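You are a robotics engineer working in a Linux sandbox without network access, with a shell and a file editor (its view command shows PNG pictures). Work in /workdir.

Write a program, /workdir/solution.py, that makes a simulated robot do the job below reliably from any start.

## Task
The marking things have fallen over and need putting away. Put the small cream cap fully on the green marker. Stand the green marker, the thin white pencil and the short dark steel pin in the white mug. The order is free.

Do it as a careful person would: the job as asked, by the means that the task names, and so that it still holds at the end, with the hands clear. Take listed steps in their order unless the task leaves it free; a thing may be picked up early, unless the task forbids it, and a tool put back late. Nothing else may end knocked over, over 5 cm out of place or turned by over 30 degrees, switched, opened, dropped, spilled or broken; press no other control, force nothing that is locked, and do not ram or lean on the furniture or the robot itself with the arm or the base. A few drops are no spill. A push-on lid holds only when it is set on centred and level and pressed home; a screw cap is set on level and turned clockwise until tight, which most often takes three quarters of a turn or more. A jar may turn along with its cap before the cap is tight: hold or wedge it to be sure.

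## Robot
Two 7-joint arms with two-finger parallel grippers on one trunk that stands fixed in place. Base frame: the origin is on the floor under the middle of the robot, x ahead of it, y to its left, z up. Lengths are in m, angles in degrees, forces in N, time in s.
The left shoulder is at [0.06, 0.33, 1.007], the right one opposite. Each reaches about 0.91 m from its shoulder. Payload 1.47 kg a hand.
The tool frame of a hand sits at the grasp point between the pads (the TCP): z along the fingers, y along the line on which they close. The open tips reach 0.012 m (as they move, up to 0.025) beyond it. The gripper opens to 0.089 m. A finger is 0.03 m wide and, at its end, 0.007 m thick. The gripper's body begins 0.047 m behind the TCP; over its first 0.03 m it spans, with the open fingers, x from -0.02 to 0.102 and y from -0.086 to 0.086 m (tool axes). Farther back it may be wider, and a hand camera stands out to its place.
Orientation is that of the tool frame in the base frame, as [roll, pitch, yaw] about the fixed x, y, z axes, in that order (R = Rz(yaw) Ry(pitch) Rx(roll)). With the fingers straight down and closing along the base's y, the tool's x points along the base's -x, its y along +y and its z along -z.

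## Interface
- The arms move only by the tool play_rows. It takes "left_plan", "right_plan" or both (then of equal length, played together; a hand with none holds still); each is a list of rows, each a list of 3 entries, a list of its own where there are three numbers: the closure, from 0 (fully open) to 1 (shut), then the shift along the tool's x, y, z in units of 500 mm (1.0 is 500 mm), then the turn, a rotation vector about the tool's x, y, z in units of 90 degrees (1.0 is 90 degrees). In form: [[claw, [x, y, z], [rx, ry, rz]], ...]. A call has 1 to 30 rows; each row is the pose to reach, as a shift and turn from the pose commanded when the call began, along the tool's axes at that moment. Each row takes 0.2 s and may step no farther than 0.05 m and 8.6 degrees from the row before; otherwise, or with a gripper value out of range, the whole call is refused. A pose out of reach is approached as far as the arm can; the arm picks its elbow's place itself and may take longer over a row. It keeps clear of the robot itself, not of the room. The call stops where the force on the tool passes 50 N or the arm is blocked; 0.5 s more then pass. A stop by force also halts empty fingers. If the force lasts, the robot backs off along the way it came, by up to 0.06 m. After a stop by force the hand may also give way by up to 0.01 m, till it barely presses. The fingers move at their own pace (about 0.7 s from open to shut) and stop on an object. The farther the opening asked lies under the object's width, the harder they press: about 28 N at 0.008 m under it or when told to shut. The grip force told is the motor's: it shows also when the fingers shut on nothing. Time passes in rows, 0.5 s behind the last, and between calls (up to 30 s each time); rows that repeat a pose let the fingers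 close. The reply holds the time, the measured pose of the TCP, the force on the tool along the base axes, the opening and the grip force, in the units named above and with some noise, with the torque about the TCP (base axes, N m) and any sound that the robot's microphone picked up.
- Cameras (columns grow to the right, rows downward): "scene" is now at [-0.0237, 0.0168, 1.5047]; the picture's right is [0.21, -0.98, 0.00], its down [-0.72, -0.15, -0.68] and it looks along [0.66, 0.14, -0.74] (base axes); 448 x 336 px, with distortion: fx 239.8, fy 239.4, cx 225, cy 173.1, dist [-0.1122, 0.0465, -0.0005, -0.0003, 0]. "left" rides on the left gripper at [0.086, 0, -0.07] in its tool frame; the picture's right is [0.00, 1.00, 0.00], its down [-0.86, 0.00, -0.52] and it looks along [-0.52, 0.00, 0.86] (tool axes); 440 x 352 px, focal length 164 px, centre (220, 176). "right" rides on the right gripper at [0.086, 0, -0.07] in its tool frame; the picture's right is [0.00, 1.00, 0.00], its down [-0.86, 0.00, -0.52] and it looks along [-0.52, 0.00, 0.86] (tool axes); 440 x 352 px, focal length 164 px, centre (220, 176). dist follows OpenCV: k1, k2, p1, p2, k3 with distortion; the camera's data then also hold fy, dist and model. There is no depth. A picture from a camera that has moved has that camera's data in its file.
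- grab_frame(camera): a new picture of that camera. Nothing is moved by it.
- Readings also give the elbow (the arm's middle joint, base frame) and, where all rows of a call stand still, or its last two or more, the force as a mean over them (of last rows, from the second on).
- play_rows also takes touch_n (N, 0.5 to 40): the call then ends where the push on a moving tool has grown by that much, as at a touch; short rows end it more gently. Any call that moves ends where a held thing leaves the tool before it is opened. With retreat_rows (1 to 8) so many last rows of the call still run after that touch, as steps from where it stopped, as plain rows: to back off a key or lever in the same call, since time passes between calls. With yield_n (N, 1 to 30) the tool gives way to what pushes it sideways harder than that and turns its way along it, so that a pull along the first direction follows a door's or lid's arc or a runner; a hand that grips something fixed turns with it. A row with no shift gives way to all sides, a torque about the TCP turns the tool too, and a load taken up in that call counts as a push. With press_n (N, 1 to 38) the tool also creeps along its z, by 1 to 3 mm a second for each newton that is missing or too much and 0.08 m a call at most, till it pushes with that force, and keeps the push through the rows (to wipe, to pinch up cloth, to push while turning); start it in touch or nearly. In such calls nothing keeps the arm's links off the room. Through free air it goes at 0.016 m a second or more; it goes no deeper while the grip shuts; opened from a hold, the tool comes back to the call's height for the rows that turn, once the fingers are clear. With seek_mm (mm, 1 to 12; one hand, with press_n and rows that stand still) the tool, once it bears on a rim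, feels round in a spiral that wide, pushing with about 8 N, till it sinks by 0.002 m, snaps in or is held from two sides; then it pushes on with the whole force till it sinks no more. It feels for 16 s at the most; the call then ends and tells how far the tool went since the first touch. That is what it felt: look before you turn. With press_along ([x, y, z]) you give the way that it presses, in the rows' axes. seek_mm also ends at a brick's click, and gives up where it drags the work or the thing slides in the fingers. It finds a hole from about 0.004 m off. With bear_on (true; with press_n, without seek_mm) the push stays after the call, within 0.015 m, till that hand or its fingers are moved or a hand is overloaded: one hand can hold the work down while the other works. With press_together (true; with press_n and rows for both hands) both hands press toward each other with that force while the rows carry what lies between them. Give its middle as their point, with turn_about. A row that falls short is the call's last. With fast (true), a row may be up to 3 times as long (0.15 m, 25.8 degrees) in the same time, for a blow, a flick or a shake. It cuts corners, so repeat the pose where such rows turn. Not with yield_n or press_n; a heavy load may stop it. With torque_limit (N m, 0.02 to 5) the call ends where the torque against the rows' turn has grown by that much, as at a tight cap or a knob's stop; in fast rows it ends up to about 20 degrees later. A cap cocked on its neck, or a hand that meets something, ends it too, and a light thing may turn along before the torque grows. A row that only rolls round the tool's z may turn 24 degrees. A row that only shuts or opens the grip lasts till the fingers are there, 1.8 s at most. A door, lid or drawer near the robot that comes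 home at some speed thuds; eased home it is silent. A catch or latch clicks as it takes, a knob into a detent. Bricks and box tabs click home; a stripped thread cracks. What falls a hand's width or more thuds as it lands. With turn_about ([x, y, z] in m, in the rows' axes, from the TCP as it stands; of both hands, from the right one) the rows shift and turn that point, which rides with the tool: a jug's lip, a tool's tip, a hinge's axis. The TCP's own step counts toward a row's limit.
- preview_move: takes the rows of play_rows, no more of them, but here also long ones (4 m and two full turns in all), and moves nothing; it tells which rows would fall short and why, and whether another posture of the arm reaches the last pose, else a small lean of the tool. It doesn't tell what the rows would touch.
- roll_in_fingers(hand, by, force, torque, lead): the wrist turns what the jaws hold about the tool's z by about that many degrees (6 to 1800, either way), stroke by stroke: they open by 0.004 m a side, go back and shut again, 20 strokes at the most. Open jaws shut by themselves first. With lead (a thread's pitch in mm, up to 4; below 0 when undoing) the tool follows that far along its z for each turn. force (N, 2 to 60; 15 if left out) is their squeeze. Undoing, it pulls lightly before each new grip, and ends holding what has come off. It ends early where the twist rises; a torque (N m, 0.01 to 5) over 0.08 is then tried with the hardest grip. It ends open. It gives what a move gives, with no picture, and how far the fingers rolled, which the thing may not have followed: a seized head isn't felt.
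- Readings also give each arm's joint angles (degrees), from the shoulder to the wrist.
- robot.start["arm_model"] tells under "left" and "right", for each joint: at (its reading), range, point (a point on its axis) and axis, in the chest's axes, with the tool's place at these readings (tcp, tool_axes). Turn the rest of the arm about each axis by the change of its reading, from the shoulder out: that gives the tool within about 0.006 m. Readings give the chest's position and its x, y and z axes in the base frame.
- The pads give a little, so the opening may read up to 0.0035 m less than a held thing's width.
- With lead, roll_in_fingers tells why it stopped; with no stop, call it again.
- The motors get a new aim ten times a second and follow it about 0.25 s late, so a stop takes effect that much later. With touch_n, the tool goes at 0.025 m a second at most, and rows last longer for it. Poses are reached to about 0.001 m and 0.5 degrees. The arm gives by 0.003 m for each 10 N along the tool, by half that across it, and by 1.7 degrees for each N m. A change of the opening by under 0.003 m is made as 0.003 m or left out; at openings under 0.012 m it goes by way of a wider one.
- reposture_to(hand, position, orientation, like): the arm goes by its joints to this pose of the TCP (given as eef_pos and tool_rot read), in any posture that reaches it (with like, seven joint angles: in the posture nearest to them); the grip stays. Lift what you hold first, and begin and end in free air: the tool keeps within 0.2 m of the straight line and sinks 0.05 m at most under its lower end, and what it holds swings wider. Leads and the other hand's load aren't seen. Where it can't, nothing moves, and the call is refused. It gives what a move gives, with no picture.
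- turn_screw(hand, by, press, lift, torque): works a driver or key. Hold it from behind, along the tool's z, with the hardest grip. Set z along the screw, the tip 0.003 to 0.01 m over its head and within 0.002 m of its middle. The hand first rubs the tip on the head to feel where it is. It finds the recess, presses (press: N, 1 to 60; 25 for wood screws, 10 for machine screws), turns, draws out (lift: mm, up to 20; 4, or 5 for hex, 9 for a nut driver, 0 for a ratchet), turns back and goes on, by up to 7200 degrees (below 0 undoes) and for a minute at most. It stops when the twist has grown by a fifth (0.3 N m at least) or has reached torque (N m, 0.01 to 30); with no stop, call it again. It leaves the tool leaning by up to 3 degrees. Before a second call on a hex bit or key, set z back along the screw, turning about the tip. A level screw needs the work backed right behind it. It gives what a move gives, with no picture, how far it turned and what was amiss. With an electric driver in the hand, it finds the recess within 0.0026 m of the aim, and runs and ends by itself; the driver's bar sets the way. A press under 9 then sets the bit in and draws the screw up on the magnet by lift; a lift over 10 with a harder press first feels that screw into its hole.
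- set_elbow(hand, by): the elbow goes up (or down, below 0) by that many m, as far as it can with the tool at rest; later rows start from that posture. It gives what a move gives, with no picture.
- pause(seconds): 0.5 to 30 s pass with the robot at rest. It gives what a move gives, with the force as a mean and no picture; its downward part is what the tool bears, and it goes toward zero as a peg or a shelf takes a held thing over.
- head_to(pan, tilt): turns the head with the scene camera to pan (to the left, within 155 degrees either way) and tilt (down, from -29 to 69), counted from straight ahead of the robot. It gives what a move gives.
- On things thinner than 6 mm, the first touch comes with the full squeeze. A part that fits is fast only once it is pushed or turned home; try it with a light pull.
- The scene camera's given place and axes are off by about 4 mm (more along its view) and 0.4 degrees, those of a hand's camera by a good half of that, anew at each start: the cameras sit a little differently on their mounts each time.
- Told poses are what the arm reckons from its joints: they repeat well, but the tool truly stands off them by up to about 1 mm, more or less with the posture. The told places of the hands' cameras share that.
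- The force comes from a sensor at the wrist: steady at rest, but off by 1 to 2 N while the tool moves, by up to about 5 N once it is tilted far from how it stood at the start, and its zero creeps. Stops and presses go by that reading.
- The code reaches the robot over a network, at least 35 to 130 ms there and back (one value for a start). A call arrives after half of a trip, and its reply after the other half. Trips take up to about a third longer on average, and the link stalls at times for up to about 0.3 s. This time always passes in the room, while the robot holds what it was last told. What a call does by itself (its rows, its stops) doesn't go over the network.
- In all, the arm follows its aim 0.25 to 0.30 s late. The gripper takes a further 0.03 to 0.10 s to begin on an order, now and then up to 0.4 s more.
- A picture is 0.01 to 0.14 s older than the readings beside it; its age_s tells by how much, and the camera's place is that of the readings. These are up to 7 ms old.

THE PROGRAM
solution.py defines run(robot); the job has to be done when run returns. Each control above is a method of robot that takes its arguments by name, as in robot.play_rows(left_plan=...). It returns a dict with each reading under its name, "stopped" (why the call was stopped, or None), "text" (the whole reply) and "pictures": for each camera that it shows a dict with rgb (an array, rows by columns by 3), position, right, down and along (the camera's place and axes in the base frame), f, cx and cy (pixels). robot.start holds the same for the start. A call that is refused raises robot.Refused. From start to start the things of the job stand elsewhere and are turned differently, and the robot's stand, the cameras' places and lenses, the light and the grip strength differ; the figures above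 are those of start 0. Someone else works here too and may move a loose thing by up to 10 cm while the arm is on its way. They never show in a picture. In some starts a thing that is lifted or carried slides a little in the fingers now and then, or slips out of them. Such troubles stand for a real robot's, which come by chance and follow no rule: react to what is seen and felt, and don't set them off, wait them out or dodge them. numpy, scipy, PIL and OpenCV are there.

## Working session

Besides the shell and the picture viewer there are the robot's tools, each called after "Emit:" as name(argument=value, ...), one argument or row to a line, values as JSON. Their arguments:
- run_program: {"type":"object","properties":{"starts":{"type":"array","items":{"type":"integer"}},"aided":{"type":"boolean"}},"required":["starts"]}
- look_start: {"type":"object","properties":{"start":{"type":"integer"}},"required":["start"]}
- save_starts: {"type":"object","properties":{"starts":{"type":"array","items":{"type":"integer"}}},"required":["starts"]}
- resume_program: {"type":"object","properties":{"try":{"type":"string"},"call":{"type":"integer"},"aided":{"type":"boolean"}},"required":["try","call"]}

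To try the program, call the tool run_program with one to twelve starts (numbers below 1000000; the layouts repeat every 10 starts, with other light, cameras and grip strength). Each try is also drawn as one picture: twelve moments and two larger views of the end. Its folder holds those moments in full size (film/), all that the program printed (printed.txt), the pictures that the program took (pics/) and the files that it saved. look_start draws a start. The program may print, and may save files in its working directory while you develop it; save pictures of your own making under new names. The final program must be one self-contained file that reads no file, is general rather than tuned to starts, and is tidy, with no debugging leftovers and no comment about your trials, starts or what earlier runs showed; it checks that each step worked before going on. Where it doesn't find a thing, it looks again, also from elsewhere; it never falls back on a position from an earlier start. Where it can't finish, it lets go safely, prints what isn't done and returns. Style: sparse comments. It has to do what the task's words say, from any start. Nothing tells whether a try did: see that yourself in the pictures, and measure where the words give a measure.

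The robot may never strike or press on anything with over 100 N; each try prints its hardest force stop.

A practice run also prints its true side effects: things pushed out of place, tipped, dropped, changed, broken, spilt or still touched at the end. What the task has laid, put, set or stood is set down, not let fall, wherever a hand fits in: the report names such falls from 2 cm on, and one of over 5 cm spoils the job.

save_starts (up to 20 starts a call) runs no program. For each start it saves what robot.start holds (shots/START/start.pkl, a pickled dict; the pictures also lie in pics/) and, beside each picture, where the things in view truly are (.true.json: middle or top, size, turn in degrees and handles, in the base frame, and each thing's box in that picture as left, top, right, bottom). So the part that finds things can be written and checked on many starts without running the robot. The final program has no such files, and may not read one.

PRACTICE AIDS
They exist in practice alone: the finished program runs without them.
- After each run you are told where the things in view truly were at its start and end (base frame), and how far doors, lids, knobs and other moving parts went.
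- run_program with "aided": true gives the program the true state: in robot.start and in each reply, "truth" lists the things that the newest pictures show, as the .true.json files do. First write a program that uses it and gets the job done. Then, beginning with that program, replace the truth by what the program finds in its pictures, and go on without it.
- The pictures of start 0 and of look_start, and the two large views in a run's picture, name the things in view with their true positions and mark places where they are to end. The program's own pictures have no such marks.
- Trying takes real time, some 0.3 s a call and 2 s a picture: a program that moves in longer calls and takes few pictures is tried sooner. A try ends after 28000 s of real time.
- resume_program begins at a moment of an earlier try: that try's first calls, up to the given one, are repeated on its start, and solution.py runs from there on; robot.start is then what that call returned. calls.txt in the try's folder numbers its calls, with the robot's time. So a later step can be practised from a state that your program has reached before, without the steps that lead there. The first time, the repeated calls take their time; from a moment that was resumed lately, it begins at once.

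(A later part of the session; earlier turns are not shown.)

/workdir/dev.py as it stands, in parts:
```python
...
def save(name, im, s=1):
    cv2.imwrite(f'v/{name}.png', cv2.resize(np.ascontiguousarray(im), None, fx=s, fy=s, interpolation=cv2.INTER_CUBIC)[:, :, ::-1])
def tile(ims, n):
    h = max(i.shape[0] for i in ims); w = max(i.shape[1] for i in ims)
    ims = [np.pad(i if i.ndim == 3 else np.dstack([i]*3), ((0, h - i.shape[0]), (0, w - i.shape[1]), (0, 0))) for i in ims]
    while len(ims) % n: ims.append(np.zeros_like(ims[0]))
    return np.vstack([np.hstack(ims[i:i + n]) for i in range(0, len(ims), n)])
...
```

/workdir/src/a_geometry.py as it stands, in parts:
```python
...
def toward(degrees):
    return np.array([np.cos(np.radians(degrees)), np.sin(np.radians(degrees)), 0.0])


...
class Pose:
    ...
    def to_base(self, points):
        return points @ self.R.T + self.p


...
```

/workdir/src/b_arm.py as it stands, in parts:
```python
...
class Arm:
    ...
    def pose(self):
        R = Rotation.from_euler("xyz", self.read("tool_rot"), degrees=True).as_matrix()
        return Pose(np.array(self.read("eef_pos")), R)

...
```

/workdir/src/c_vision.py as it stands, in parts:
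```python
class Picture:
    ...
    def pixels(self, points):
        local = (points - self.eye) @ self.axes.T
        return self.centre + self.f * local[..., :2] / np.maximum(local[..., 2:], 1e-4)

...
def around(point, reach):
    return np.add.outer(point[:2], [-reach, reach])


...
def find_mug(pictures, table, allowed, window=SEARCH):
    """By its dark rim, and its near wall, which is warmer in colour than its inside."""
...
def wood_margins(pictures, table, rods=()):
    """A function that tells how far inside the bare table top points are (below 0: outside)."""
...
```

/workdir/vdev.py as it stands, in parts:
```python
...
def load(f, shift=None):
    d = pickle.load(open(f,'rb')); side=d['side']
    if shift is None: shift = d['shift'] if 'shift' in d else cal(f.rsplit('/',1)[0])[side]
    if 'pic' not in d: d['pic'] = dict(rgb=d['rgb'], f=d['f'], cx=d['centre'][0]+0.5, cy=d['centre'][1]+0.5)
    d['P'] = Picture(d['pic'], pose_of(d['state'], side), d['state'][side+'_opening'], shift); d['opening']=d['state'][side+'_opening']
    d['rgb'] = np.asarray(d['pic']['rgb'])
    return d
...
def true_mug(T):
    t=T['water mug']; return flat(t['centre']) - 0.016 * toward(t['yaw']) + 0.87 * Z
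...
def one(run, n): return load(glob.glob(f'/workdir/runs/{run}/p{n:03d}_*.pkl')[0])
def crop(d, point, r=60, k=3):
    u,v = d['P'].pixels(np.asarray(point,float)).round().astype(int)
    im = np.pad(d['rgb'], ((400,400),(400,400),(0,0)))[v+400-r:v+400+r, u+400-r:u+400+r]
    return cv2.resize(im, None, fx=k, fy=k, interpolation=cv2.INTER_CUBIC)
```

Emit:
run_program(
  starts=[21,22,23,24,25,26,27,28,29,30],
  aided=true,
)

```text
start 21: the program ran to its end; ended at 1746 s after 778 calls; force stops 0; side effects: none; picture: runs/011_start21/film.png
truly, at the start (base frame, m): timber marker middle [0.571, 0.209, 0.876], turned -90.0 degrees; water mug middle [0.734, -0.041, 0.91], turned -142.0 degrees; mechanical pencil middle [0.543, 0.089, 0.874], turned -90.0 degrees; steel pin middle [0.548, -0.01, 0.875], turned -90.0 degrees; marker cap middle [0.58, -0.081, 0.897], turned -90.0 degrees
truly, at the end (base frame, m): timber marker middle [0.569, 0.133, 0.877], turned 120.0 degrees; water mug middle [0.734, -0.041, 0.91], turned -142.0 degrees; mechanical pencil middle [0.56, 0.08, 0.874], turned 120.0 degrees; steel pin middle [0.502, -0.026, 0.875], turned 64.0 degrees; marker cap middle [0.512, 0.101, 0.878], turned 120.0 degrees; pale end board middle [0.733, 0.435, 0.879], turned -128.0 degrees
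the marker has moved; looking again
the mug is not where it was; looking again
the pin slipped out of the left hand; looking again
the pin was not where the fingers closed; looking again
the pin was not where the fingers closed; looking again
the mug is not where it was; looking again
the pin was not where the fingers closed; looking again
the pin was not where the fingers closed; looking again
the fingers met something on their way to the pin; looking again
the pencil slipped out of the left hand; looking again
the mug is not where it was; looking again
the mug is not where it was; looking again
the mug is not where it was; looking again
the mug is not where it was; looking again
the mug is not where it was; looking again
the pencil slipped out of the left hand; looking again
the mug is not where it was; looking again
the mug is not where it was; looking again
the mug is not where it was; looking again
the mug is not where it was; looking again
the mug is not where it was; looking again
the mug is not where it was; looking again
the mug is not where it was; looking again
the mug is not where it was; looking again
the mug is not where it was; looking again
Not done: the pin is not in the mug
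Not done: the pencil is not in the mug
Not done: the capped marker is not in the mug

start 22: the program ran to its end; ended at 603 s after 357 calls; force stops 0; side effects: none; picture: runs/011_start22/film.png
truly, at the start (base frame, m): timber marker middle [0.521, 0.109, 0.876], turned -90.0 degrees; water mug middle [0.691, 0.088, 0.91], turned 169.0 degrees; mechanical pencil middle [0.493, -0.011, 0.874], turned -90.0 degrees; steel pin middle [0.498, -0.11, 0.875], turned -90.0 degrees; marker cap middle [0.53, -0.181, 0.897], turned -90.0 degrees
truly, at the end (base frame, m): timber marker middle [0.699, 0.114, 0.945], turned -54.0 degrees; water mug middle [0.692, 0.088, 0.91], turned 169.0 degrees; mechanical pencil middle [0.709, 0.071, 0.927], turned -165.0 degrees; steel pin middle [0.73, 0.078, 0.921], turned 83.0 degrees; pale end board middle [0.683, 0.335, 0.879], turned -128.0 degrees; marker cap middle [0.696, 0.121, 1.01], turned -65.0 degrees
the pin slipped out of the left hand; looking again
the right hand did not get there (out of reach); looking again
the capped marker is not to be seen; looking again
the capped marker is not to be seen; looking again
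Not done: the capped marker is not in the mug

start 23: the program ran to its end; ended at 721 s after 430 calls; force stops 0; side effects: none; picture: runs/011_start23/film.png
truly, at the start (base frame, m): timber marker middle [0.571, 0.209, 0.876], turned -90.0 degrees; water mug middle [0.723, 0.044, 0.91], turned 83.0 degrees; mechanical pencil middle [0.543, 0.089, 0.874], turned -90.0 degrees; steel pin middle [0.548, -0.01, 0.875], turned -90.0 degrees; marker cap middle [0.58, -0.081, 0.897], turned -90.0 degrees
truly, at the end (base frame, m): timber marker middle [0.741, 0.013, 0.93], turned -37.0 degrees; water mug middle [0.731, 0.038, 0.91], turned 89.0 degrees; mechanical pencil middle [0.744, 0.054, 0.947], turned 124.0 degrees; steel pin middle [0.758, 0.013, 0.922], turned 93.0 degrees; pale end board middle [0.733, 0.435, 0.879], turned -128.0 degrees
the pencil is not seen in the mug; looking again
the left hand did not get there (out of reach); looking again
the pencil is not to be seen; looking again
the pencil is not to be seen; looking again
Not done: the pencil is not in the mug

start 24: the program ran to its end; ended at 853 s after 536 calls; force stops 0; side effects: marker/cap is still touched; picture: runs/011_start24/film.png
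truly, at the start (base frame, m): timber marker middle [0.521, 0.159, 0.876], turned -90.0 degrees; water mug middle [0.687, -0.006, 0.91], turned -157.0 degrees; mechanical pencil middle [0.493, 0.039, 0.874], turned -90.0 degrees; steel pin middle [0.497, -0.06, 0.875], turned -90.0 degrees; marker cap middle [0.53, -0.131, 0.897], turned -90.0 degrees
truly, at the end (base frame, m): timber marker middle [0.478, -0.027, 1.105], turned 116.0 degrees; water mug middle [0.687, -0.006, 0.91], turned -157.0 degrees; steel pin middle [0.723, -0.011, 0.921], turned 76.0 degrees; marker cap middle [0.528, -0.003, 1.139], turned 109.0 degrees
the pencil is not seen in the mug; looking again
the left hand did not get there (out of reach); looking again
the left hand did not get there (out of reach); looking again
the left hand did not get there (out of reach); looking again
the left hand did not get there (out of reach); looking again
the pencil is not to be seen; looking again
the capped marker is not seen in the mug; looking again
the mug is not where it was; looking again
the mug is not where it was; looking again
the mug is not where it was; looking again
the mug is not where it was; looking again
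the left hand did not get there (out of reach); looking again
the left hand did not get there (out of reach); looking again
the left hand did not get there (out of reach); looking again
the left hand did not get there (out of reach); looking again
the left hand did not get there (out of reach); looking again
the left hand did not get there (out of reach); looking again
the left hand did not get there (out of reach); looking again
the left hand did not get there (out of reach); looking again
the left hand did not get there (out of reach); looking again
the left hand did not get there (out of reach); looking again
the left hand did not get there (out of reach); looking again
the left hand did not get there (out of reach)
the left hand did not get there (out of reach)
the left hand did not get there (out of reach)
Not done: the capped marker is not in the mug

start 25: the program ran to its end; ended at 548 s after 324 calls; force stops 0; side effects: none; picture: runs/011_start25/film.png
truly, at the start (base frame, m): timber marker middle [0.471, 0.209, 0.876], turned -90.0 degrees; water mug middle [0.587, -0.067, 0.91], turned -50.0 degrees; mechanical pencil middle [0.443, 0.089, 0.874], turned -90.0 degrees; steel pin middle [0.447, -0.01, 0.875], turned -90.0 degrees; marker cap middle [0.48, -0.081, 0.897], turned -90.0 degrees
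truly, at the end (base frame, m): timber marker middle [0.568, -0.084, 0.945], turned -142.0 degrees; water mug middle [0.587, -0.067, 0.91], turned -50.0 degrees; mechanical pencil middle [0.593, -0.055, 0.929], turned -29.0 degrees; steel pin middle [0.598, -0.045, 0.92], turned 133.0 degrees; pale end board middle [0.633, 0.435, 0.879], turned -128.0 degrees; marker cap middle [0.565, -0.092, 1.01], turned -80.0 degrees
the pencil has moved; looking again
the pencil is not seen in the mug; looking again
the pencil is not to be seen; looking again
the pencil is not to be seen; looking again
Not done: the pencil is not in the mug

start 26: the program ran to its end; ended at 306 s after 183 calls; force stops 0; side effects: none; picture: runs/011_start26/film.png
truly, at the start (base frame, m): timber marker middle [0.521, 0.159, 0.876], turned -90.0 degrees; water mug middle [0.659, -0.048, 0.91], turned 91.0 degrees; mechanical pencil middle [0.493, 0.039, 0.874], turned -90.0 degrees; steel pin middle [0.497, -0.06, 0.875], turned -90.0 degrees; marker cap middle [0.53, -0.131, 0.897], turned -90.0 degrees
truly, at the end (base frame, m): timber marker middle [0.649, -0.077, 0.936], turned -89.0 degrees; water mug middle [0.659, -0.047, 0.91], turned 91.0 degrees; mechanical pencil middle [0.641, -0.064, 0.93], turned -86.0 degrees; steel pin middle [0.68, -0.074, 0.921], turned 71.0 degrees; marker cap middle [0.612, -0.103, 0.983], turned -66.0 degrees; pale end board middle [0.683, 0.385, 0.879], turned -128.0 degrees
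the capped marker is not seen in the mug; looking again

start 27: the program ran to its end; ended at 779 s after 429 calls; force stops 0; side effects: none; picture: runs/011_start27/film.png
truly, at the start (base frame, m): timber marker middle [0.571, 0.159, 0.876], turned -90.0 degrees; water mug middle [0.741, 0.015, 0.91], turned 37.0 degrees; mechanical pencil middle [0.543, 0.039, 0.874], turned -90.0 degrees; steel pin middle [0.547, -0.06, 0.875], turned -90.0 degrees; marker cap middle [0.58, -0.131, 0.897], turned -90.0 degrees
truly, at the end (base frame, m): timber marker middle [0.737, 0.035, 0.945], turned -74.0 degrees; water mug middle [0.741, 0.015, 0.91], turned 37.0 degrees; mechanical pencil middle [0.721, -0.027, 0.947], turned -134.0 degrees; steel pin middle [0.75, -0.005, 0.921], turned 88.0 degrees; pale end board middle [0.733, 0.385, 0.879], turned -128.0 degrees
the pin slipped out of the left hand; looking again
the pin slipped out of the left hand; looking again
the pencil is not seen in the mug; looking again
the pencil is not to be seen; looking again
the pencil is not to be seen; looking again
Not done: the pencil is not in the mug

start 28: the program ran to its end; ended at 389 s after 231 calls; force stops 0; side effects: none; picture: runs/011_start28/film.png
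truly, at the start (base frame, m): timber marker middle [0.521, 0.159, 0.876], turned -90.0 degrees; water mug middle [0.684, -0.114, 0.91], turned 117.0 degrees; mechanical pencil middle [0.493, 0.039, 0.874], turned -90.0 degrees; steel pin middle [0.497, -0.06, 0.875], turned -90.0 degrees; marker cap middle [0.53, -0.131, 0.897], turned -90.0 degrees
truly, at the end (base frame, m): timber marker middle [0.681, -0.155, 0.945], turned 73.0 degrees; water mug middle [0.684, -0.113, 0.91], turned 117.0 degrees; mechanical pencil middle [0.699, -0.094, 0.947], turned -56.0 degrees; steel pin middle [0.714, -0.12, 0.921], turned -88.0 degrees; marker cap middle [0.68, -0.162, 1.01], turned 62.0 degrees; pale end board middle [0.683, 0.385, 0.879], turned -128.0 degrees
the pencil is not seen in the mug; looking again
the capped marker is not seen in the mug; looking again

start 29: the program ran to its end; ended at 1197 s after 702 calls; force stops 0; side effects: none; picture: runs/011_start29/film.png
truly, at the start (base frame, m): timber marker middle [0.521, 0.109, 0.876], turned -90.0 degrees; water mug middle [0.641, -0.198, 0.91], turned -14.0 degrees; mechanical pencil middle [0.493, -0.011, 0.874], turned -90.0 degrees; steel pin middle [0.497, -0.11, 0.875], turned -90.0 degrees; marker cap middle [0.53, -0.181, 0.897], turned -90.0 degrees
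truly, at the end (base frame, m): timber marker middle [0.613, -0.201, 0.931], turned -67.0 degrees; water mug middle [0.641, -0.198, 0.91], turned -14.0 degrees; mechanical pencil middle [0.644, -0.173, 0.935], turned -11.0 degrees; steel pin middle [0.648, -0.189, 0.92], turned 61.0 degrees; marker cap middle [0.582, -0.231, 0.98], turned -4.0 degrees; pale end board middle [0.683, 0.335, 0.879], turned -128.0 degrees
the pin slipped out of the left hand; looking again
the pin slipped out of the left hand; looking again
the pencil is not seen in the mug; looking again
the pencil is not to be seen; looking again
the pencil is not to be seen; looking again
the pin is not where it seemed to be; looking again
the pin is not where it seemed to be; looking again
the pin is not where it seemed to be; looking again
the pin is not where it seemed to be; looking again
the pin is not where it seemed to be; looking again
the pin is not where it seemed to be; looking again
Not done: the pin is not in the mug

start 30: the program ran to its end; ended at 280 s after 153 calls; force stops 0; side effects: none; picture: runs/011_start30/film.png
truly, at the start (base frame, m): timber marker middle [0.521, 0.159, 0.876], turned -90.0 degrees; water mug middle [0.679, -0.086, 0.91], turned -148.0 degrees; mechanical pencil middle [0.493, 0.039, 0.874], turned -90.0 degrees; steel pin middle [0.497, -0.06, 0.875], turned -90.0 degrees; marker cap middle [0.53, -0.131, 0.897], turned -90.0 degrees
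truly, at the end (base frame, m): timber marker middle [0.678, -0.087, 0.931], turned -101.0 degrees; water mug middle [0.679, -0.086, 0.91], turned -148.0 degrees; mechanical pencil middle [0.69, -0.06, 0.929], turned -30.0 degrees; steel pin middle [0.714, -0.088, 0.921], turned 72.0 degrees; pale end board middle [0.683, 0.385, 0.879], turned -128.0 degrees; marker cap middle [0.657, -0.124, 0.981], turned -116.0 degrees
```

```bash
cd /workdir && head -130 runs/011_start21/log.txt | cut -c1-170
```

```text
[14] find_lying find marker n=1 0.75 err [ 1.8  2.3 -2.5] tilt 90 hd 0/0
[14] find_mug survey n=4 0.27 [  5.4 212.6] table 0.8660
[14] find_lying find marker n=4 0.74 err [ 2.3  2.  -3.5] tilt 90 hd 0/0
[14] find_lying find pencil n=4 0.74 err [ 3.5  2.3 -4.3] tilt 90 hd -0/0
[14] find_lying find pin n=4 0.94 err [ 1.5  1.1 -4. ] tilt 90 hd -0/0
[14] find_standing_cap find n=4 0.84 err [ 0.6  2.3 -3.5] tilt 0 hd 0/0
[14] done survey 
[14] done choose_grasp marker left interim False cost 0.18 yaw 0
[16] find_lying find marker n=1 0.85 err [-0.5  1.8 -3.5] tilt 90 hd -0/0
[16] done choose_grasp marker left interim False cost 0.16 yaw -0
[18] MOVED timber marker [0.571, 0.209, 0.876] -> [0.513, 0.209, 0.877] yaw -90.0 -90.0 tilt 90 90 go grasp
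[19] fit_lying confirm marker 0.25 err [48.7 -0.6 -4.5] tilt 90 hd -4/0
[19] SETBACK grasp the marker has moved
[32] find_mug survey n=4 0.28 [  4.5 213. ] table 0.8660
[32] find_lying find marker n=4 0.76 err [ 1.3  1.8 -4.5] tilt 90 hd 1/0
[32] find_lying find pencil n=4 0.78 err [ 4.   2.4 -4.3] tilt 90 hd -0/0
[32] find_lying find pin n=4 0.94 err [ 2.   1.3 -4. ] tilt 90 hd 0/0
[32] find_standing_cap find n=4 0.84 err [ 1.   2.4 -3.5] tilt 0 hd 0/0
[32] done survey 
[32] done choose_grasp marker left interim False cost 0.14 yaw 1
[34] find_lying find marker n=1 0.84 err [ 0.   1.3 -4.5] tilt 90 hd -0/0
[34] done choose_grasp marker left interim False cost 0.14 yaw -0
[37] fit_lying confirm marker 0.72 err [-4.2  1.6 -4.5] tilt 90 hd 0/0
[39] done lower 2.3
[41] fit_lying confirm marker 0.81 err [-0.7  2.2 -1.2] tilt 90 hd -1/0
[43] in hand timber marker left [ 1.7  1.7 18.4] model [ 2.6  0.  19.4] tilt 90 exp 90 op 0.0127
[43] done grasp 
[43] done choose_grasp cap right interim False cost 0.18 yaw 90
[47] find_standing_cap find n=2 0.83 err [-0.6  2.6 -0.2] tilt 0 hd 0/0
[47] done choose_grasp cap right interim False cost 0.18 yaw 90
[50] find_standing_cap confirm n=1 0.86 err [ 0.   3.1 -0.2] tilt 0 hd 0/0
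[53] in hand marker cap right [-1.9 -0.1 24.3] model [ 0.2  0.  25.6] tilt 0 exp 0 op 0.0149
[53] done grasp 
[59] fit_newcomer line_up cap 0.98 dfoot [2.3 0.  1.3] dang 0.1
[60] fit_held_marker line_up 0.75 dtop [2.3 0.  0.5] dang 3.5
[62] fit_newcomer line_up cap 1.00 dfoot [-0.  -0.  -0.9] dang 0.0
[63] fit_held_marker line_up 0.78 dtop [ 2.8  0.  -0.1] dang 0.4
[67] in hand timber marker left [ 3.7  3.3 20.1] model [ 2.7  0.  15.7] tilt 26 exp 29 op 0.0127
[71] heard snap stop 
[77] done press_cap True
[81] in hand timber marker left [ 3.1 -1.  19.2] model None tilt 88 exp 90 op 0.0127
[82] done lower 5.2
[84] done put_down 
[84] done cap_marker 
[84] done choose_grasp pin left interim False cost 0.21 yaw 0
[86] find_lying find pin n=1 0.96 err [ 0.   1.6 -0.7] tilt 90 hd -0/0
[86] done choose_grasp pin left interim False cost 0.21 yaw -0
[89] fit_lying confirm pin 0.96 err [-3.5  1.1 -0.7] tilt 90 hd 1/0
[91] done lower -1.3
[93] fit_lying confirm pin 0.91 err [-3.7  1.9 -1. ] tilt 90 hd 1/0
[95] in hand steel pin left [-44.    1.4  20.2] model [-43.8   0.   20.9] tilt 90 exp 90 op 0.01
[95] done grasp 
[99] find_mug locate_mug n=1 0.00  table 0.8690
[99] SETBACK stand the mug is not where it was
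[101] heard None stop stopped in row 14 (left hand): the held thing left the tool; the commanded pose is now the measured one
[101] in hand steel pin left [-36.6 -45.9  45.6] model [-43.8   0.   20.9] tilt 90 exp 90 op 0.0
[101] SETBACK put_down the pin slipped out of the left hand
[114] find_mug survey n=4 0.27 [  3.3 212.6] table 0.8690
[114] find_lying find capped marker n=4 0.73 err [ 4.1  2.3 -1. ] tilt 89 hd -150/-150
[114] find_lying find pencil n=4 0.73 err [ 2.   0.7 -1.3] tilt 90 hd 1/1
[114] find_lying find pin n=4 0.56 err [ 1.5  1.7 -1. ] tilt 90 hd 6/6
[114] done survey 
[114] done choose_grasp pin left interim False cost 1.13 yaw 6
[116] find_lying find pin n=1 0.59 err [-0.8  0.8 -1. ] tilt 90 hd 4/6
[116] done choose_grasp pin left interim False cost 1.33 yaw 4
[119] fit_lying confirm pin 0.68 err [-3.8  1.1 -1. ] tilt 90 hd 5/6
[121] done lower -0.9
[123] fit_lying confirm pin 0.64 err [-5.1  1.2 -0.9] tilt 90 hd 6/5
[124] MOVED mechanical pencil [0.543, 0.089, 0.874] -> [0.544, 0.08, 0.874] yaw -89.0 -86.0 tilt 90 90 grasp g
[124] MOVED steel pin [0.541, 0.076, 0.875] -> [0.541, 0.07, 0.875] yaw -85.0 -86.0 tilt 90 90 grasp g
[125] SETBACK grasp the pin was not where the fingers closed
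[138] find_mug survey n=4 0.28 [  2.6 211.7] table 0.8691
[138] find_lying find capped marker n=4 0.72 err [ 3.6  2.1 -0.9] tilt 89 hd -150/-150
[138] find_lying find pencil n=4 0.59 err [ 2.1  0.6 -1.2] tilt 90 hd 4/4
[138] find_lying find pin n=4 0.64 err [ 0.5  2.2 -0.9] tilt 90 hd 4/4
[138] done survey 
[138] done choose_grasp pin left interim False cost 0.60 yaw 4
[140] find_lying find pin n=1 0.65 err [-0.5  2.2 -0.9] tilt 90 hd 4/4
[140] done choose_grasp pin left interim False cost 0.57 yaw 4
[145] fit_lying confirm pin 0.62 err [-0.7  2.1 -0.9] tilt 90 hd 5/4
[147] done lower -0.9
[149] fit_lying confirm pin 0.60 err [-3.   1.7 -0.8] tilt 90 hd 4/4
[150] MOVED mechanical pencil [0.544, 0.08, 0.874] -> [0.544, 0.076, 0.874] yaw -86.0 -86.0 tilt 90 90 grasp g
[150] MOVED steel pin [0.541, 0.07, 0.875] -> [0.541, 0.066, 0.875] yaw -86.0 -86.0 tilt 90 90 grasp g
[151] SETBACK grasp the pin was not where the fingers closed
[164] find_mug survey n=4 0.26 [  0.7 211.3] table 0.8692
[164] find_lying find capped marker n=4 0.69 err [ 3.5  1.6 -0.8] tilt 89 hd -150/-150
[164] find_lying find pencil n=4 0.39 err [15.4  0.5 -1.1] tilt 90 hd -176/4
[164] find_lying find pin n=4 0.63 err [-4.6  1.4 -0.8] tilt 90 hd 4/4
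[171] find_mug locate_mug n=3 0.00  table 0.8692
[171] SETBACK survey the mug is not where it was
[181] find_mug survey n=4 0.23 [ -2.3 211.5] table 0.8692
[181] find_lying find capped marker n=4 0.72 err [ 3.8  1.8 -0.8] tilt 89 hd -150/-150
[181] find_lying find pencil n=4 0.58 err [ 1.8  0.  -1.1] tilt 90 hd 4/4
[181] find_lying find pin n=4 0.57 err [-7.5  0.9 -0.8] tilt 90 hd 4/4
[181] done survey 
[181] done choose_grasp pin left interim False cost 0.59 yaw 4
[183] find_lying find pin n=1 0.72 err [-0.2  2.7 -0.8] tilt 90 hd 4/4
[183] done choose_grasp pin left interim False cost 0.47 yaw 4
[186] fit_lying confirm pin 0.66 err [-1.4  2.2 -0.8] tilt 90 hd 5/4
[188] done lower -0.9
[190] fit_lying confirm pin 0.63 err [-3.4  1.6 -0.7] tilt 90 hd 5/4
[191] MOVED mechanical pencil [0.544, 0.076, 0.874] -> [0.544, 0.073, 0.874] yaw -86.0 -87.0 tilt 90 90 grasp g
[191] MOVED steel pin [0.541, 0.066, 0.875] -> [0.541, 0.063, 0.875] yaw -86.0 -87.0 tilt 90 90 grasp g
[192] SETBACK grasp the pin was not where the fingers closed
[205] find_mug survey n=4 0.27 [  3.  211.9] table 0.8693
[205] find_lying find capped marker n=4 0.71 err [ 4.1  2.3 -0.7] tilt 89 hd -150/-150
[205] find_lying find pencil n=4 0.60 err [ 2.  -0.2 -1. ] tilt 90 hd 3/3
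[205] find_lying find pin n=4 0.64 err [-1.5  1.2 -0.7] tilt 90 hd 3/3
[205] done survey 
[205] done choose_grasp pin left interim False cost 0.63 yaw 3
[207] find_lying find pin n=1 0.73 err [ 0.   1.5 -0.7] tilt 90 hd 4/3
[207] done choose_grasp pin left interim False cost 0.57 yaw 4
[212] fit_lying confirm pin 0.73 err [-2.5  1.7 -0.7] tilt 90 hd 4/3
[214] done lower -0.9
[216] fit_lying confirm pin 0.65 err [-3.2  1.2 -0.6] tilt 90 hd 4/3
[217] MOVED mechanical pencil [0.544, 0.073, 0.874] -> [0.544, 0.069, 0.879] yaw -87.0 101.0 tilt 90 89 grasp g
[217] MOVED steel pin [0.541, 0.063, 0.875] -> [0.541, 0.06, 0.879] yaw -87.0 11.0 tilt 90 86 grasp g
[218] MOVED mechanical pencil [0.544, 0.069, 0.879] -> [0.544, 0.067, 0.874] yaw 101.0 -87.0 tilt 89 90 grasp g
[218] MOVED steel pin [0.541, 0.06, 0.879] -> [0.542, 0.05, 0.875] yaw 11.0 93.0 tilt 86 90 grasp g
[218] SETBACK grasp the pin was not where the fingers closed
[231] find_mug survey n=4 0.28 [  1.8 211.7] table 0.8694
[231] find_lying find capped marker n=4 0.72 err [ 3.4  1.5 -0.6] tilt 89 hd -150/-150
[231] find_lying find pencil n=4 0.80 err [ 2.3  1.2 -0.9] tilt 90 hd 3/3
[231] find_lying find pin n=4 0.65 err [ 1.   1.  -0.6] tilt 90 hd 4/-176
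[231] done survey 
[231] done choose_grasp pin left interim False cost 1.52 yaw 4
[233] find_lying find pin n=1 0.84 err [ 0.1 -0.6 -0.6] tilt 90 hd 4/-176
[233] done choose_grasp pin left interim False cost 1.57 yaw 4
[237] fit_lying confirm pin 0.87 err [-3.8  1.  -0.6] tilt 90 hd 4/-176
```

```bash
cd /workdir && for s in 22 23 24 25 26 27 28 29 30; do echo "== $s"; grep -E "MOVED|SETBACK|END|heard" runs/011_start$s/log.txt | cut -c1-175 | awk '!seen[substr($0,index($0,"]"))]++' | head -22; done
```

```text
== 22
[55] heard snap stop 
[82] heard None stop stopped in row 4 (left hand): the held thing left the tool; the commanded pose is now the measured one
[82] SETBACK stand the pin slipped out of the left hand
[159] MOVED mechanical pencil [0.707, 0.056, 0.946] -> [0.706, 0.071, 0.927] yaw -140.0 -169.0 tilt 7 44 stand g
[182] MOVED mechanical pencil [0.706, 0.071, 0.927] -> [0.709, 0.071, 0.927] yaw -169.0 -165.0 tilt 44 43 lower g
[357] END {'timber marker': (7, [0.874, 1.016]), 'water mug': (0, [0.87, 0.95]), 'mechanical pencil': (43, [0.871, 0.984]), 'steel pin': (163, [0.874, 0.968]), 'marker cap': (
== 23
[64] heard snap stop 
[106] MOVED steel pin [0.74, 0.017, 0.921] -> [0.743, 0.016, 0.921] yaw 80.0 79.0 tilt 166 164 stand g
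[142] SETBACK stand the pencil is not seen in the mug
[149] SETBACK survey the left hand did not get there (out of reach)
[329] MOVED timber marker [0.719, -0.003, 0.945] -> [0.695, 0.014, 0.957] yaw -118.0 -117.0 tilt 7 5 stand g
[330] MOVED timber marker [0.695, 0.014, 0.957] -> [0.668, 0.038, 1.006] yaw -117.0 -118.0 tilt 5 23 stand g
[333] heard thud, thud stop 
[333] MOVED timber marker [0.668, 0.038, 1.007] -> [0.713, 0.182, 0.877] yaw -118.0 55.0 tilt 23 90 go make_way
[414] MOVED water mug [0.724, 0.043, 0.91] -> [0.731, 0.038, 0.91] yaw 82.0 89.0 tilt 0 0 lower g
[414] MOVED mechanical pencil [0.738, 0.058, 0.947] -> [0.744, 0.054, 0.947] yaw 118.0 124.0 tilt 173 173 lower g
[414] MOVED steel pin [0.743, 0.016, 0.921] -> [0.757, 0.013, 0.922] yaw 79.0 93.0 tilt 163 170 lower g
[416] MOVED timber marker [0.745, 0.013, 0.945] -> [0.741, 0.013, 0.93] yaw -73.0 -37.0 tilt 5 42 stand g
[429] END {'timber marker': (42, [0.873, 0.987]), 'water mug': (0, [0.87, 0.95]), 'mechanical pencil': (173, [0.874, 1.02]), 'steel pin': (171, [0.874, 0.97]), 'marker cap': (
== 24
[59] heard snap stop 
[98] MOVED steel pin [0.72, -0.01, 0.921] -> [0.723, -0.011, 0.921] yaw 77.0 76.0 tilt 166 162 stand g
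[125] MOVED mechanical pencil [0.693, 0.03, 0.947] -> [0.692, 0.033, 0.947] yaw 147.0 146.0 tilt 174 171 stand g
[128] SETBACK stand the pencil is not seen in the mug
[135] SETBACK survey the left hand did not get there (out of reach)
[277] MOVED timber marker [0.703, -0.028, 0.957] -> [0.699, -0.032, 0.955] yaw -118.0 -118.0 tilt 7 6 stand g
[278] MOVED timber marker [0.699, -0.032, 0.955] -> [0.676, -0.012, 0.97] yaw -118.0 -117.0 tilt 6 6 stand g
[279] MOVED timber marker [0.676, -0.012, 0.97] -> [0.64, 0.019, 1.017] yaw -117.0 -118.0 tilt 6 19 stand g
[280] MOVED timber marker [0.64, 0.019, 1.017] -> [0.634, 0.024, 1.014] yaw -118.0 -113.0 tilt 19 25 stand g
[280] SETBACK stand the capped marker is not seen in the mug
[281] heard thud stop 
[281] MOVED timber marker [0.634, 0.024, 1.014] -> [0.595, 0.103, 0.877] yaw -113.0 -166.0 tilt 25 90 go make_way
[334] SETBACK survey the mug is not where it was
[389] SETBACK stand the mug is not where it was
[466] SETBACK put_down the left hand did not get there (out of reach)
[518] END {'timber marker': (58, [1.062, 1.147]), 'water mug': (0, [0.87, 0.95]), 'mechanical pencil': (170, [0.873, 1.019]), 'steel pin': (162, [0.874, 0.968]), 'marker cap':
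== 25
[51] heard snap stop 
[63] MOVED timber marker [0.447, 0.155, 0.879] -> [0.447, 0.159, 0.877] yaw -89.0 -90.0 tilt 88 89 put_down g
[88] MOVED steel pin [0.594, -0.046, 0.921] -> [0.598, -0.045, 0.92] yaw 133.0 133.0 tilt 165 161 stand g
[96] MOVED mechanical pencil [0.443, 0.089, 0.874] -> [0.426, 0.029, 0.874] yaw -90.0 -86.0 tilt 90 90 go grasp
[97] SETBACK grasp the pencil has moved
[98] MOVED mechanical pencil [0.426, 0.028, 0.874] -> [0.422, 0.009, 0.874] yaw -86.0 -85.0 tilt 90 90 free_hands run
[136] SETBACK stand the pencil is not seen in the mug
[310] MOVED mechanical pencil [0.569, -0.088, 0.947] -> [0.593, -0.055, 0.929] yaw 24.0 -29.0 tilt 175 136 lower g
[324] END {'timber marker': (7, [0.874, 1.016]), 'water mug': (0, [0.87, 0.95]), 'mechanical pencil': (136, [0.872, 0.985]), 'steel pin': (160, [0.874, 0.967]), 'marker cap': 
== 26
[56] heard snap stop 
[96] MOVED steel pin [0.678, -0.073, 0.921] -> [0.68, -0.075, 0.921] yaw 71.0 71.0 tilt 166 163 stand g
[147] MOVED mechanical pencil [0.669, -0.031, 0.947] -> [0.649, -0.072, 0.927] yaw -49.0 -66.0 tilt 6 44 lower g
[149] MOVED timber marker [0.673, -0.038, 0.945] -> [0.673, -0.041, 0.945] yaw -49.0 -49.0 tilt 3 0 stand g
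[150] MOVED timber marker [0.673, -0.041, 0.945] -> [0.658, -0.056, 0.957] yaw -49.0 -50.0 tilt 0 6 stand g
[151] MOVED timber marker [0.658, -0.056, 0.957] -> [0.615, -0.083, 1.005] yaw -50.0 -49.0 tilt 6 20 stand g
[152] SETBACK stand the capped marker is not seen in the mug
[153] MOVED timber marker [0.615, -0.083, 1.005] -> [0.649, -0.077, 0.936] yaw -49.0 -89.0 tilt 20 44 go make_way
[153] MOVED mechanical pencil [0.649, -0.072, 0.927] -> [0.641, -0.064, 0.93] yaw -66.0 -86.0 tilt 44 41 go make_way
[183] END {'timber marker': (44, [0.879, 0.993]), 'water mug': (0, [0.87, 0.95]), 'mechanical pencil': (41, [0.871, 0.988]), 'steel pin': (162, [0.874, 0.968]), 'marker cap': 
== 27
[66] heard snap stop 
[82] MOVED mechanical pencil [0.543, 0.039, 0.874] -> [0.473, 0.042, 0.874] yaw -90.0 -90.0 tilt 90 90 go view
[94] heard None stop stopped in row 5 (left hand): the held thing left the tool; the commanded pose is now the measured one
[94] SETBACK stand the pin slipped out of the left hand
[130] heard thud stop stopped in row 22 (left hand): the held thing left the tool; the commanded pose is now the measured one
[174] MOVED steel pin [0.748, -0.003, 0.921] -> [0.75, -0.005, 0.921] yaw 88.0 88.0 tilt 165 162 stand g
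[202] SETBACK stand the pencil is not seen in the mug
[429] END {'timber marker': (7, [0.874, 1.016]), 'water mug': (0, [0.87, 0.95]), 'mechanical pencil': (6, [0.873, 1.02]), 'steel pin': (162, [0.873, 0.968]), 'marker cap': (7,
== 28
[65] heard snap stop 
[104] MOVED steel pin [0.711, -0.121, 0.921] -> [0.714, -0.121, 0.921] yaw -88.0 -88.0 tilt 15 18 stand g
[132] SETBACK stand the pencil is not seen in the mug
[175] MOVED timber marker [0.683, -0.155, 0.945] -> [0.665, -0.144, 0.957] yaw -115.0 -114.0 tilt 8 7 stand g
[176] MOVED timber marker [0.665, -0.144, 0.957] -> [0.631, -0.117, 1.008] yaw -114.0 -102.0 tilt 7 27 stand g
[177] SETBACK stand the capped marker is not seen in the mug
[178] heard thud stop 
[178] MOVED timber marker [0.631, -0.117, 1.008] -> [0.594, -0.074, 0.877] yaw -102.0 -178.0 tilt 26 89 go make_way
[231] END {'timber marker': (7, [0.874, 1.016]), 'water mug': (0, [0.87, 0.95]), 'mechanical pencil': (5, [0.874, 1.02]), 'steel pin': (19, [0.874, 0.968]), 'marker cap': (7, 
== 29
[52] heard snap stop 
[80] heard None stop stopped in row 4 (left hand): the held thing left the tool; the commanded pose is now the measured one
[80] SETBACK grasp the pin slipped out of the left hand
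[106] heard None stop stopped in row 30 (left hand): the held thing left the tool; the commanded pose is now the measured one
[106] SETBACK stand the pin slipped out of the left hand
[107] MOVED steel pin [0.524, -0.219, 0.875] -> [0.529, -0.223, 0.875] yaw -37.0 -37.0 tilt 90 90 go make_way
[139] MOVED steel pin [0.645, -0.19, 0.921] -> [0.648, -0.189, 0.92] yaw 60.0 61.0 tilt 164 160 stand g
[167] SETBACK stand the pencil is not seen in the mug
[350] MOVED mechanical pencil [0.609, -0.166, 0.947] -> [0.644, -0.171, 0.935] yaw -31.0 -12.0 tilt 7 33 lower g
[352] MOVED timber marker [0.607, -0.175, 0.945] -> [0.603, -0.178, 0.944] yaw -22.0 -22.0 tilt 6 9 stand g
[353] MOVED timber marker [0.603, -0.178, 0.944] -> [0.613, -0.201, 0.931] yaw -22.0 -67.0 tilt 9 41 stand g
[702] END {'timber marker': (41, [0.872, 0.989]), 'water mug': (0, [0.87, 0.95]), 'mechanical pencil': (33, [0.871, 0.998]), 'steel pin': (160, [0.873, 0.967]), 'marker cap': 
== 30
[49] heard snap stop 
[89] MOVED steel pin [0.711, -0.086, 0.921] -> [0.714, -0.088, 0.921] yaw 73.0 72.0 tilt 166 162 stand g
[140] MOVED timber marker [0.673, -0.058, 0.945] -> [0.671, -0.056, 0.945] yaw -11.0 -11.0 tilt 6 8 stand g
[141] MOVED timber marker [0.671, -0.056, 0.945] -> [0.678, -0.087, 0.931] yaw -11.0 -100.0 tilt 8 40 stand g
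[141] MOVED mechanical pencil [0.701, -0.047, 0.946] -> [0.692, -0.055, 0.932] yaw -53.0 -47.0 tilt 8 38 stand g
[142] MOVED mechanical pencil [0.692, -0.055, 0.932] -> [0.69, -0.06, 0.929] yaw -47.0 -30.0 tilt 38 42 stand g
[153] END {'timber marker': (40, [0.873, 0.99]), 'water mug': (0, [0.87, 0.95]), 'mechanical pencil': (42, [0.872, 0.987]), 'steel pin': (162, [0.874, 0.968]), 'marker cap': (
```

```bash
cd /workdir && sed -n '/^\[31[0-9]\]/,/^\[334\]/p' runs/011_start23/log.txt | cut -c1-170 | head -40; echo; sed -n '/^\[1[34][0-9]\]/,/^\[154\]/p' runs/011_start26/log.txt | cut -c1-170 | head -50; grep -n -E "in hand steel|slipped" runs/011_start2[279]/log.txt | cut -c1-190; tail -5 runs/011_start26/calls.txt; sed -n 145,153p runs/011_start26/calls.txt | cut -c1-250
```

```text
[313] fit_lying confirm capped marker 0.66 err [-4.8  0.6 -0.4] tilt 89 hd -1/0
[315] done lower -0.9
[317] fit_lying confirm capped marker 0.71 err [-1.5  1.1 -0.3] tilt 89 hd -1/0
[319] in hand timber marker left [-58.3  -0.3  18.2] model None tilt 89 exp 90 op 0.0144
[319] done grasp 
[322] find_mug locate_mug n=1 0.78 [-1.3  1.3] table 0.8697
[324] find_mug locate_mug n=1 0.68 [-0.5  1. ] table 0.8697
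[324] fit_newcomer stand capped marker 0.99 dfoot [-1.5  0.  -1.3] dang 0.6
[327] done lower -2.3
[329] MOVED timber marker [0.719, -0.003, 0.945] -> [0.695, 0.014, 0.957] yaw -118.0 -117.0 tilt 7 5 stand g
[330] MOVED timber marker [0.695, 0.014, 0.957] -> [0.668, 0.038, 1.006] yaw -117.0 -118.0 tilt 5 23 stand g
[331] find_mug locate_mug n=1 0.70 [-0.8  2. ] table 0.8697
[331] find_in_mug stand capped marker n=1 0.41 lean 18 true 23
[331] done stand 
[333] heard thud, thud stop 
[333] MOVED timber marker [0.668, 0.038, 1.007] -> [0.713, 0.182, 0.877] yaw -118.0 55.0 tilt 23 90 go make_way
[341] find_mug locate_mug n=3 0.43 [1.2 1. ] table 0.8697
[341] find_in_mug look_in_mug pin n=3 0.41 lean 23 true 163
[341] find_in_mug look_in_mug capped marker n=3 0.13 lean 7 true 90
[351] find_mug survey n=4 0.38 [-1.1  0.8] table 0.8697
[351] find_lying find capped marker n=4 0.62 err [ 3.1 -3.3 -0.3] tilt 90 hd 143/145
[351] find_lying find pencil n=4 0.15 err [-94.5 244.  -73.6] tilt 173 hd 174/-152
[358] find_mug locate_mug n=3 0.40 [0.9 1.3] table 0.8697
[358] find_in_mug look_in_mug pencil n=3 0.27 lean 4 true 173
[368] find_lying find pencil n=4 0.21 err [-223.   244.5  -73.6] tilt 173 hd 175/-152
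[375] find_mug locate_mug n=3 0.43 [1.  0.8] table 0.8697
[375] find_in_mug look_in_mug pencil n=3 0.30 lean 0 true 173
[385] find_lying find pencil n=4 0.18 err [-355.5 -203.   -73.6] tilt 173 hd 5/-152
[392] find_mug locate_mug n=3 0.41 [1.2 0.8] table 0.8697
[392] find_in_mug look_in_mug pencil n=3 0.32 lean 0 true 173
[392] done survey 
[392] done choose_grasp capped marker left interim False cost 0.83 yaw 143
[394] find_lying find capped marker n=1 0.81 err [ 1.8 -0.9 -0.3] tilt 90 hd 145/145
[394] done choose_grasp capped marker left interim False cost 0.91 yaw 145
[399] fit_lying confirm capped marker 0.76 err [ 5.4 -2.8 -0.3] tilt 90 hd 146/145
[401] done lower -1.2
[403] fit_lying confirm capped marker 0.77 err [ 5.6 -2.9 -0.5] tilt 90 hd 145/145
[405] done grasp 
[409] find_mug locate_mug n=1 0.72 [-0.8  0.7] table 0.8695
[411] find_mug locate_mug n=1 0.63 [-1.   0.7] table 0.8695

[132] fit_lying confirm capped marker 0.83 err [-4.   1.6 -0.1] tilt 90 hd -1/0
[134] done lower -1.4
[136] fit_lying confirm capped marker 0.79 err [-1.  -0.1 -0.5] tilt 90 hd 1/0
[138] in hand timber marker right [-57.9   0.7  18.2] model None tilt 90 exp 90 op 0.0149
[138] done grasp 
[141] find_mug locate_mug n=1 0.39 [ 0.2 -0.5] table 0.8695
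[143] find_mug locate_mug n=1 0.28 [-0.7  0.4] table 0.8695
[143] fit_newcomer stand capped marker 0.93 dfoot [-8.4 -0.  -4. ] dang 3.1
[145] find_mug locate_mug n=1 0.33 [-0.3  0.7] table 0.8695
[145] fit_newcomer stand capped marker 0.98 dfoot [ 4.7 -0.  -0.3] dang 0.1
[147] MOVED mechanical pencil [0.669, -0.031, 0.947] -> [0.649, -0.072, 0.927] yaw -49.0 -66.0 tilt 6 44 lower g
[148] done lower -5.2
[149] MOVED timber marker [0.673, -0.038, 0.945] -> [0.673, -0.041, 0.945] yaw -49.0 -49.0 tilt 3 0 stand g
[150] MOVED timber marker [0.673, -0.041, 0.945] -> [0.658, -0.056, 0.957] yaw -49.0 -50.0 tilt 0 6 stand g
[151] MOVED timber marker [0.658, -0.056, 0.957] -> [0.615, -0.083, 1.005] yaw -50.0 -49.0 tilt 6 20 stand g
[152] find_mug locate_mug n=1 0.35 [0.5 1.3] table 0.8695
[152] find_in_mug stand capped marker n=1 0.34 lean 22 true 20
[152] SETBACK stand the capped marker is not seen in the mug
[153] MOVED timber marker [0.615, -0.083, 1.005] -> [0.649, -0.077, 0.936] yaw -49.0 -89.0 tilt 20 44 go make_way
[153] MOVED mechanical pencil [0.649, -0.072, 0.927] -> [0.641, -0.064, 0.93] yaw -66.0 -86.0 tilt 44 41 go make_way
[159] done unwind 
[169] find_mug survey n=4 0.47 [-1.4  0.9] table 0.8695
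[169] find_lying find capped marker n=4 0.11 err [ 44.8 -88.7 -59.5] tilt 44 hd 86/1
[176] find_mug locate_mug n=3 0.44 [0. 2.] table 0.8695
[176] find_in_mug look_in_mug capped marker n=3 0.55 lean 39 true 44
[176] done survey 
[183] find_mug locate_mug n=3 0.43 [-0.   1.9] table 0.8695
[183] find_in_mug look_in_mug pin n=3 0.45 lean 19 true 162
[183] find_in_mug look_in_mug pencil n=3 0.51 lean 37 true 41
[183] find_in_mug look_in_mug capped marker n=3 0.55 lean 39 true 44
[183] END {'timber marker': (44, [0.879, 0.993]), 'water mug': (0, [0.87, 0.95]), 'mechanical pencil': (41, [0.871, 0.988]), 'steel pin': (162, [0.874, 0.968]), 'marker c
runs/011_start22/log.txt:38:[81] in hand steel pin left [-43.2  -0.3  21.2] model [-43.7   0.   21. ] tilt 90 exp 90 op 0.01
runs/011_start22/log.txt:41:[82] in hand steel pin left [-20.8 -13.   69. ] model [-43.7   0.   21. ] tilt 90 exp 96 op 0.0
runs/011_start22/log.txt:42:[82] SETBACK stand the pin slipped out of the left hand
runs/011_start22/log.txt:61:[124] in hand steel pin left [-43.3   0.3  21.3] model [-43.8   0.   21.1] tilt 90 exp 90 op 0.01
runs/011_start27/log.txt:39:[93] in hand steel pin left [-43.7  -0.   20.9] model [-43.9   0.   20.3] tilt 90 exp 90 op 0.0099
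runs/011_start27/log.txt:42:[94] in hand steel pin left [-16.5  -6.3  72.8] model [-43.9   0.   20.3] tilt 90 exp 97 op 0.0
runs/011_start27/log.txt:43:[94] SETBACK stand the pin slipped out of the left hand
runs/011_start27/log.txt:56:[129] in hand steel pin left [-43.8   0.5  21.2] model [-44.    0.   21.2] tilt 90 exp 90 op 0.0105
runs/011_start27/log.txt:59:[130] in hand steel pin left [-64.9  93.4  87.4] model [-44.    0.   21.2] tilt 90 exp 63 op 0.0
runs/011_start27/log.txt:60:[130] SETBACK stand the pin slipped out of the left hand
runs/011_start27/log.txt:73:[164] in hand steel pin left [-43.5   0.3  20.9] model [-43.5   0.   20.9] tilt 90 exp 90 op 0.0105
runs/011_start29/log.txt:37:[80] in hand steel pin left [-41.2  -0.6  50.2] model [-42.6   0.   20.5] tilt 90 exp 90 op 0.0
runs/011_start29/log.txt:38:[80] SETBACK grasp the pin slipped out of the left hand
runs/011_start29/log.txt:50:[105] in hand steel pin left [-43.5  -0.1  20.1] model [-44.    0.   20.5] tilt 90 exp 90 op 0.0099
runs/011_start29/log.txt:53:[106] in hand steel pin left [-159.4   65.8   73.4] model [-44.    0.   20.5] tilt 90 exp 25 op 0.0
runs/011_start29/log.txt:54:[106] SETBACK stand the pin slipped out of the left hand
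runs/011_start29/log.txt:67:[129] in hand steel pin right [-41.1   0.4  20.5] model [-43.7   0.   20.9] tilt 90 exp 90 op 0.0099
179 302.3 s play_rows
180 302.3 s grab_frame
181 303.9 s play_rows
182 304.0 s grab_frame
183 306.4 s play_rows
145 236.5 s grab_frame
146 238.1 s play_rows
147 242.7 s play_rows
148 246.7 s play_rows
149 248.1 s play_rows
150 249.7 s play_rows
151 251.1 s play_rows
152 251.2 s grab_frame
153 254.4 s play_rows
```

```bash
cd /workdir && cat > t3.py <<'EOF'
from vdev import *
ims=[]
for run,k in (('011_start23',331),('011_start24',280),('011_start26',152),('011_start28',177)):
    fs=[f for f in sorted(glob.glob(f'runs/{run}/p*.pkl'))]
    ds=[(f,pickle.load(open(f,'rb'))['k']) for f in fs]
    i=max(j for j,(f,kk) in enumerate(ds) if kk<=k)
    d=load(ds[i][0]); print(ds[i], d['state']['left_opening'], d['state']['right_opening'], d['truth']['timber marker'])
    ims.append(crop(d, np.array(d['truth']['marker cap']['centre']), 55,3))
    j=max(j for j in range(i) if 'confirm' in ds[j][0]); d=load(ds[j][0])
    ims.append(crop(d, d['P'].pose.to_base(0.018*Z), 55,3))
save('b', tile(ims[::2]+ims[1::2],4))
EOF
python t3.py
```

```text
('runs/011_start23/p098_stand.pkl', 331) 0.0231 0.0885 {'name': 'timber marker', 'centre': [0.667, 0.038, 1.007], 'size': [0.013, 0.013, 0.141], 'yaw': -118.0, 'tilt': 23, 'foot_top_z': [0.939, 1.074]}
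('runs/011_start24/p077_stand.pkl', 280) 0.0232 0.0888 {'name': 'timber marker', 'centre': [0.634, 0.024, 1.014], 'size': [0.013, 0.013, 0.141], 'yaw': -113.0, 'tilt': 25, 'foot_top_z': [0.947, 1.082]}
('runs/011_start26/p036_stand.pkl', 152) 0.0887 0.0229 {'name': 'timber marker', 'centre': [0.615, -0.083, 1.005], 'size': [0.013, 0.013, 0.141], 'yaw': -49.0, 'tilt': 20, 'foot_top_z': [0.936, 1.073]}
('runs/011_start28/p040_stand.pkl', 177) 0.023 0.0889 {'name': 'timber marker', 'centre': [0.631, -0.117, 1.008], 'size': [0.013, 0.013, 0.141], 'yaw': -102.0, 'tilt': 26, 'foot_top_z': [0.942, 1.074]}
```

View /workdir/v/b.png

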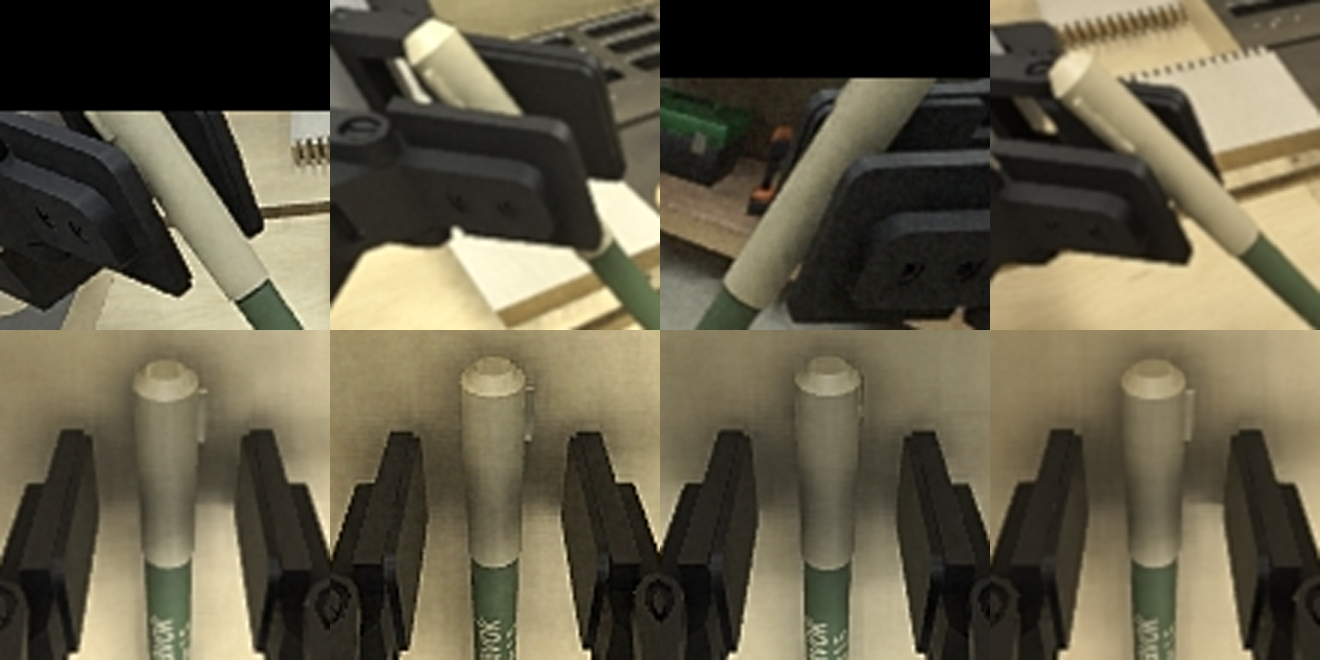

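```bash
cd /workdir && cat > t3.py <<'EOF'
from vdev import *
run='011_start21'
ds=[one(run,n) for n in (1,2,3,4)]
m=true_mug(ds[0]['truth']); print(m)
ims=[]
for d in ds:
    im=cv2.resize(d['rgb'],None,fx=1.5,fy=1.5,interpolation=cv2.INTER_CUBIC)
    for c,col in ((m,(255,0,0)),(m+[0.005,0.2126,0],(0,0,255))):
        for a in range(0,360,30):
            u=(d['P'].pixels(c+0.079*Z+0.0425*toward(a))+0.5)*1.5
            cv2.circle(im,tuple(u.astype(int)),1,col,-1)
    ims.append(im)
    print(find_mug([d['P']],0.866,lambda p:p[...,2]>0,around(m,0.02)), find_mug([d['P']],0.87,lambda p:p[...,2]>0,around(m,0.02)))
P=[d['P'] for d in ds]
print(find_mug(P,0.866,lambda p:p[...,2]>0,around(m,0.02)))
mg=wood_margins(P,0.866); print(mg(m[None]))
save('a', tile(ims,2))
EOF
python t3.py; grep -B3 -A3 "did not get there" runs/011_start23/log.txt | head -12|cut -c1-200;  grep -B3 -A3 "did not get there" runs/011_start22/log.txt | head -12|cut -c1-200
```

```text
[ 0.74660817 -0.03114942  0.87      ]
(0, None) (0, None)
(0, None) (0, None)
(0, None) (0, None)
(0, None) (0, None)
(0, None)
[0.0393109]
[142] find_in_mug stand pencil n=1 0.35 lean 10 true 173
[142] SETBACK stand the pencil is not seen in the mug
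[148] done unwind 
[149] SETBACK survey the left hand did not get there (out of reach)
[154] done unwind 
[164] find_mug survey n=4 0.38 [-0.3 -0.2] table 0.8696
[164] find_lying find capped marker n=4 0.68 err [ 1.5 -0.6 -0.4] tilt 89 hd 0/0
```

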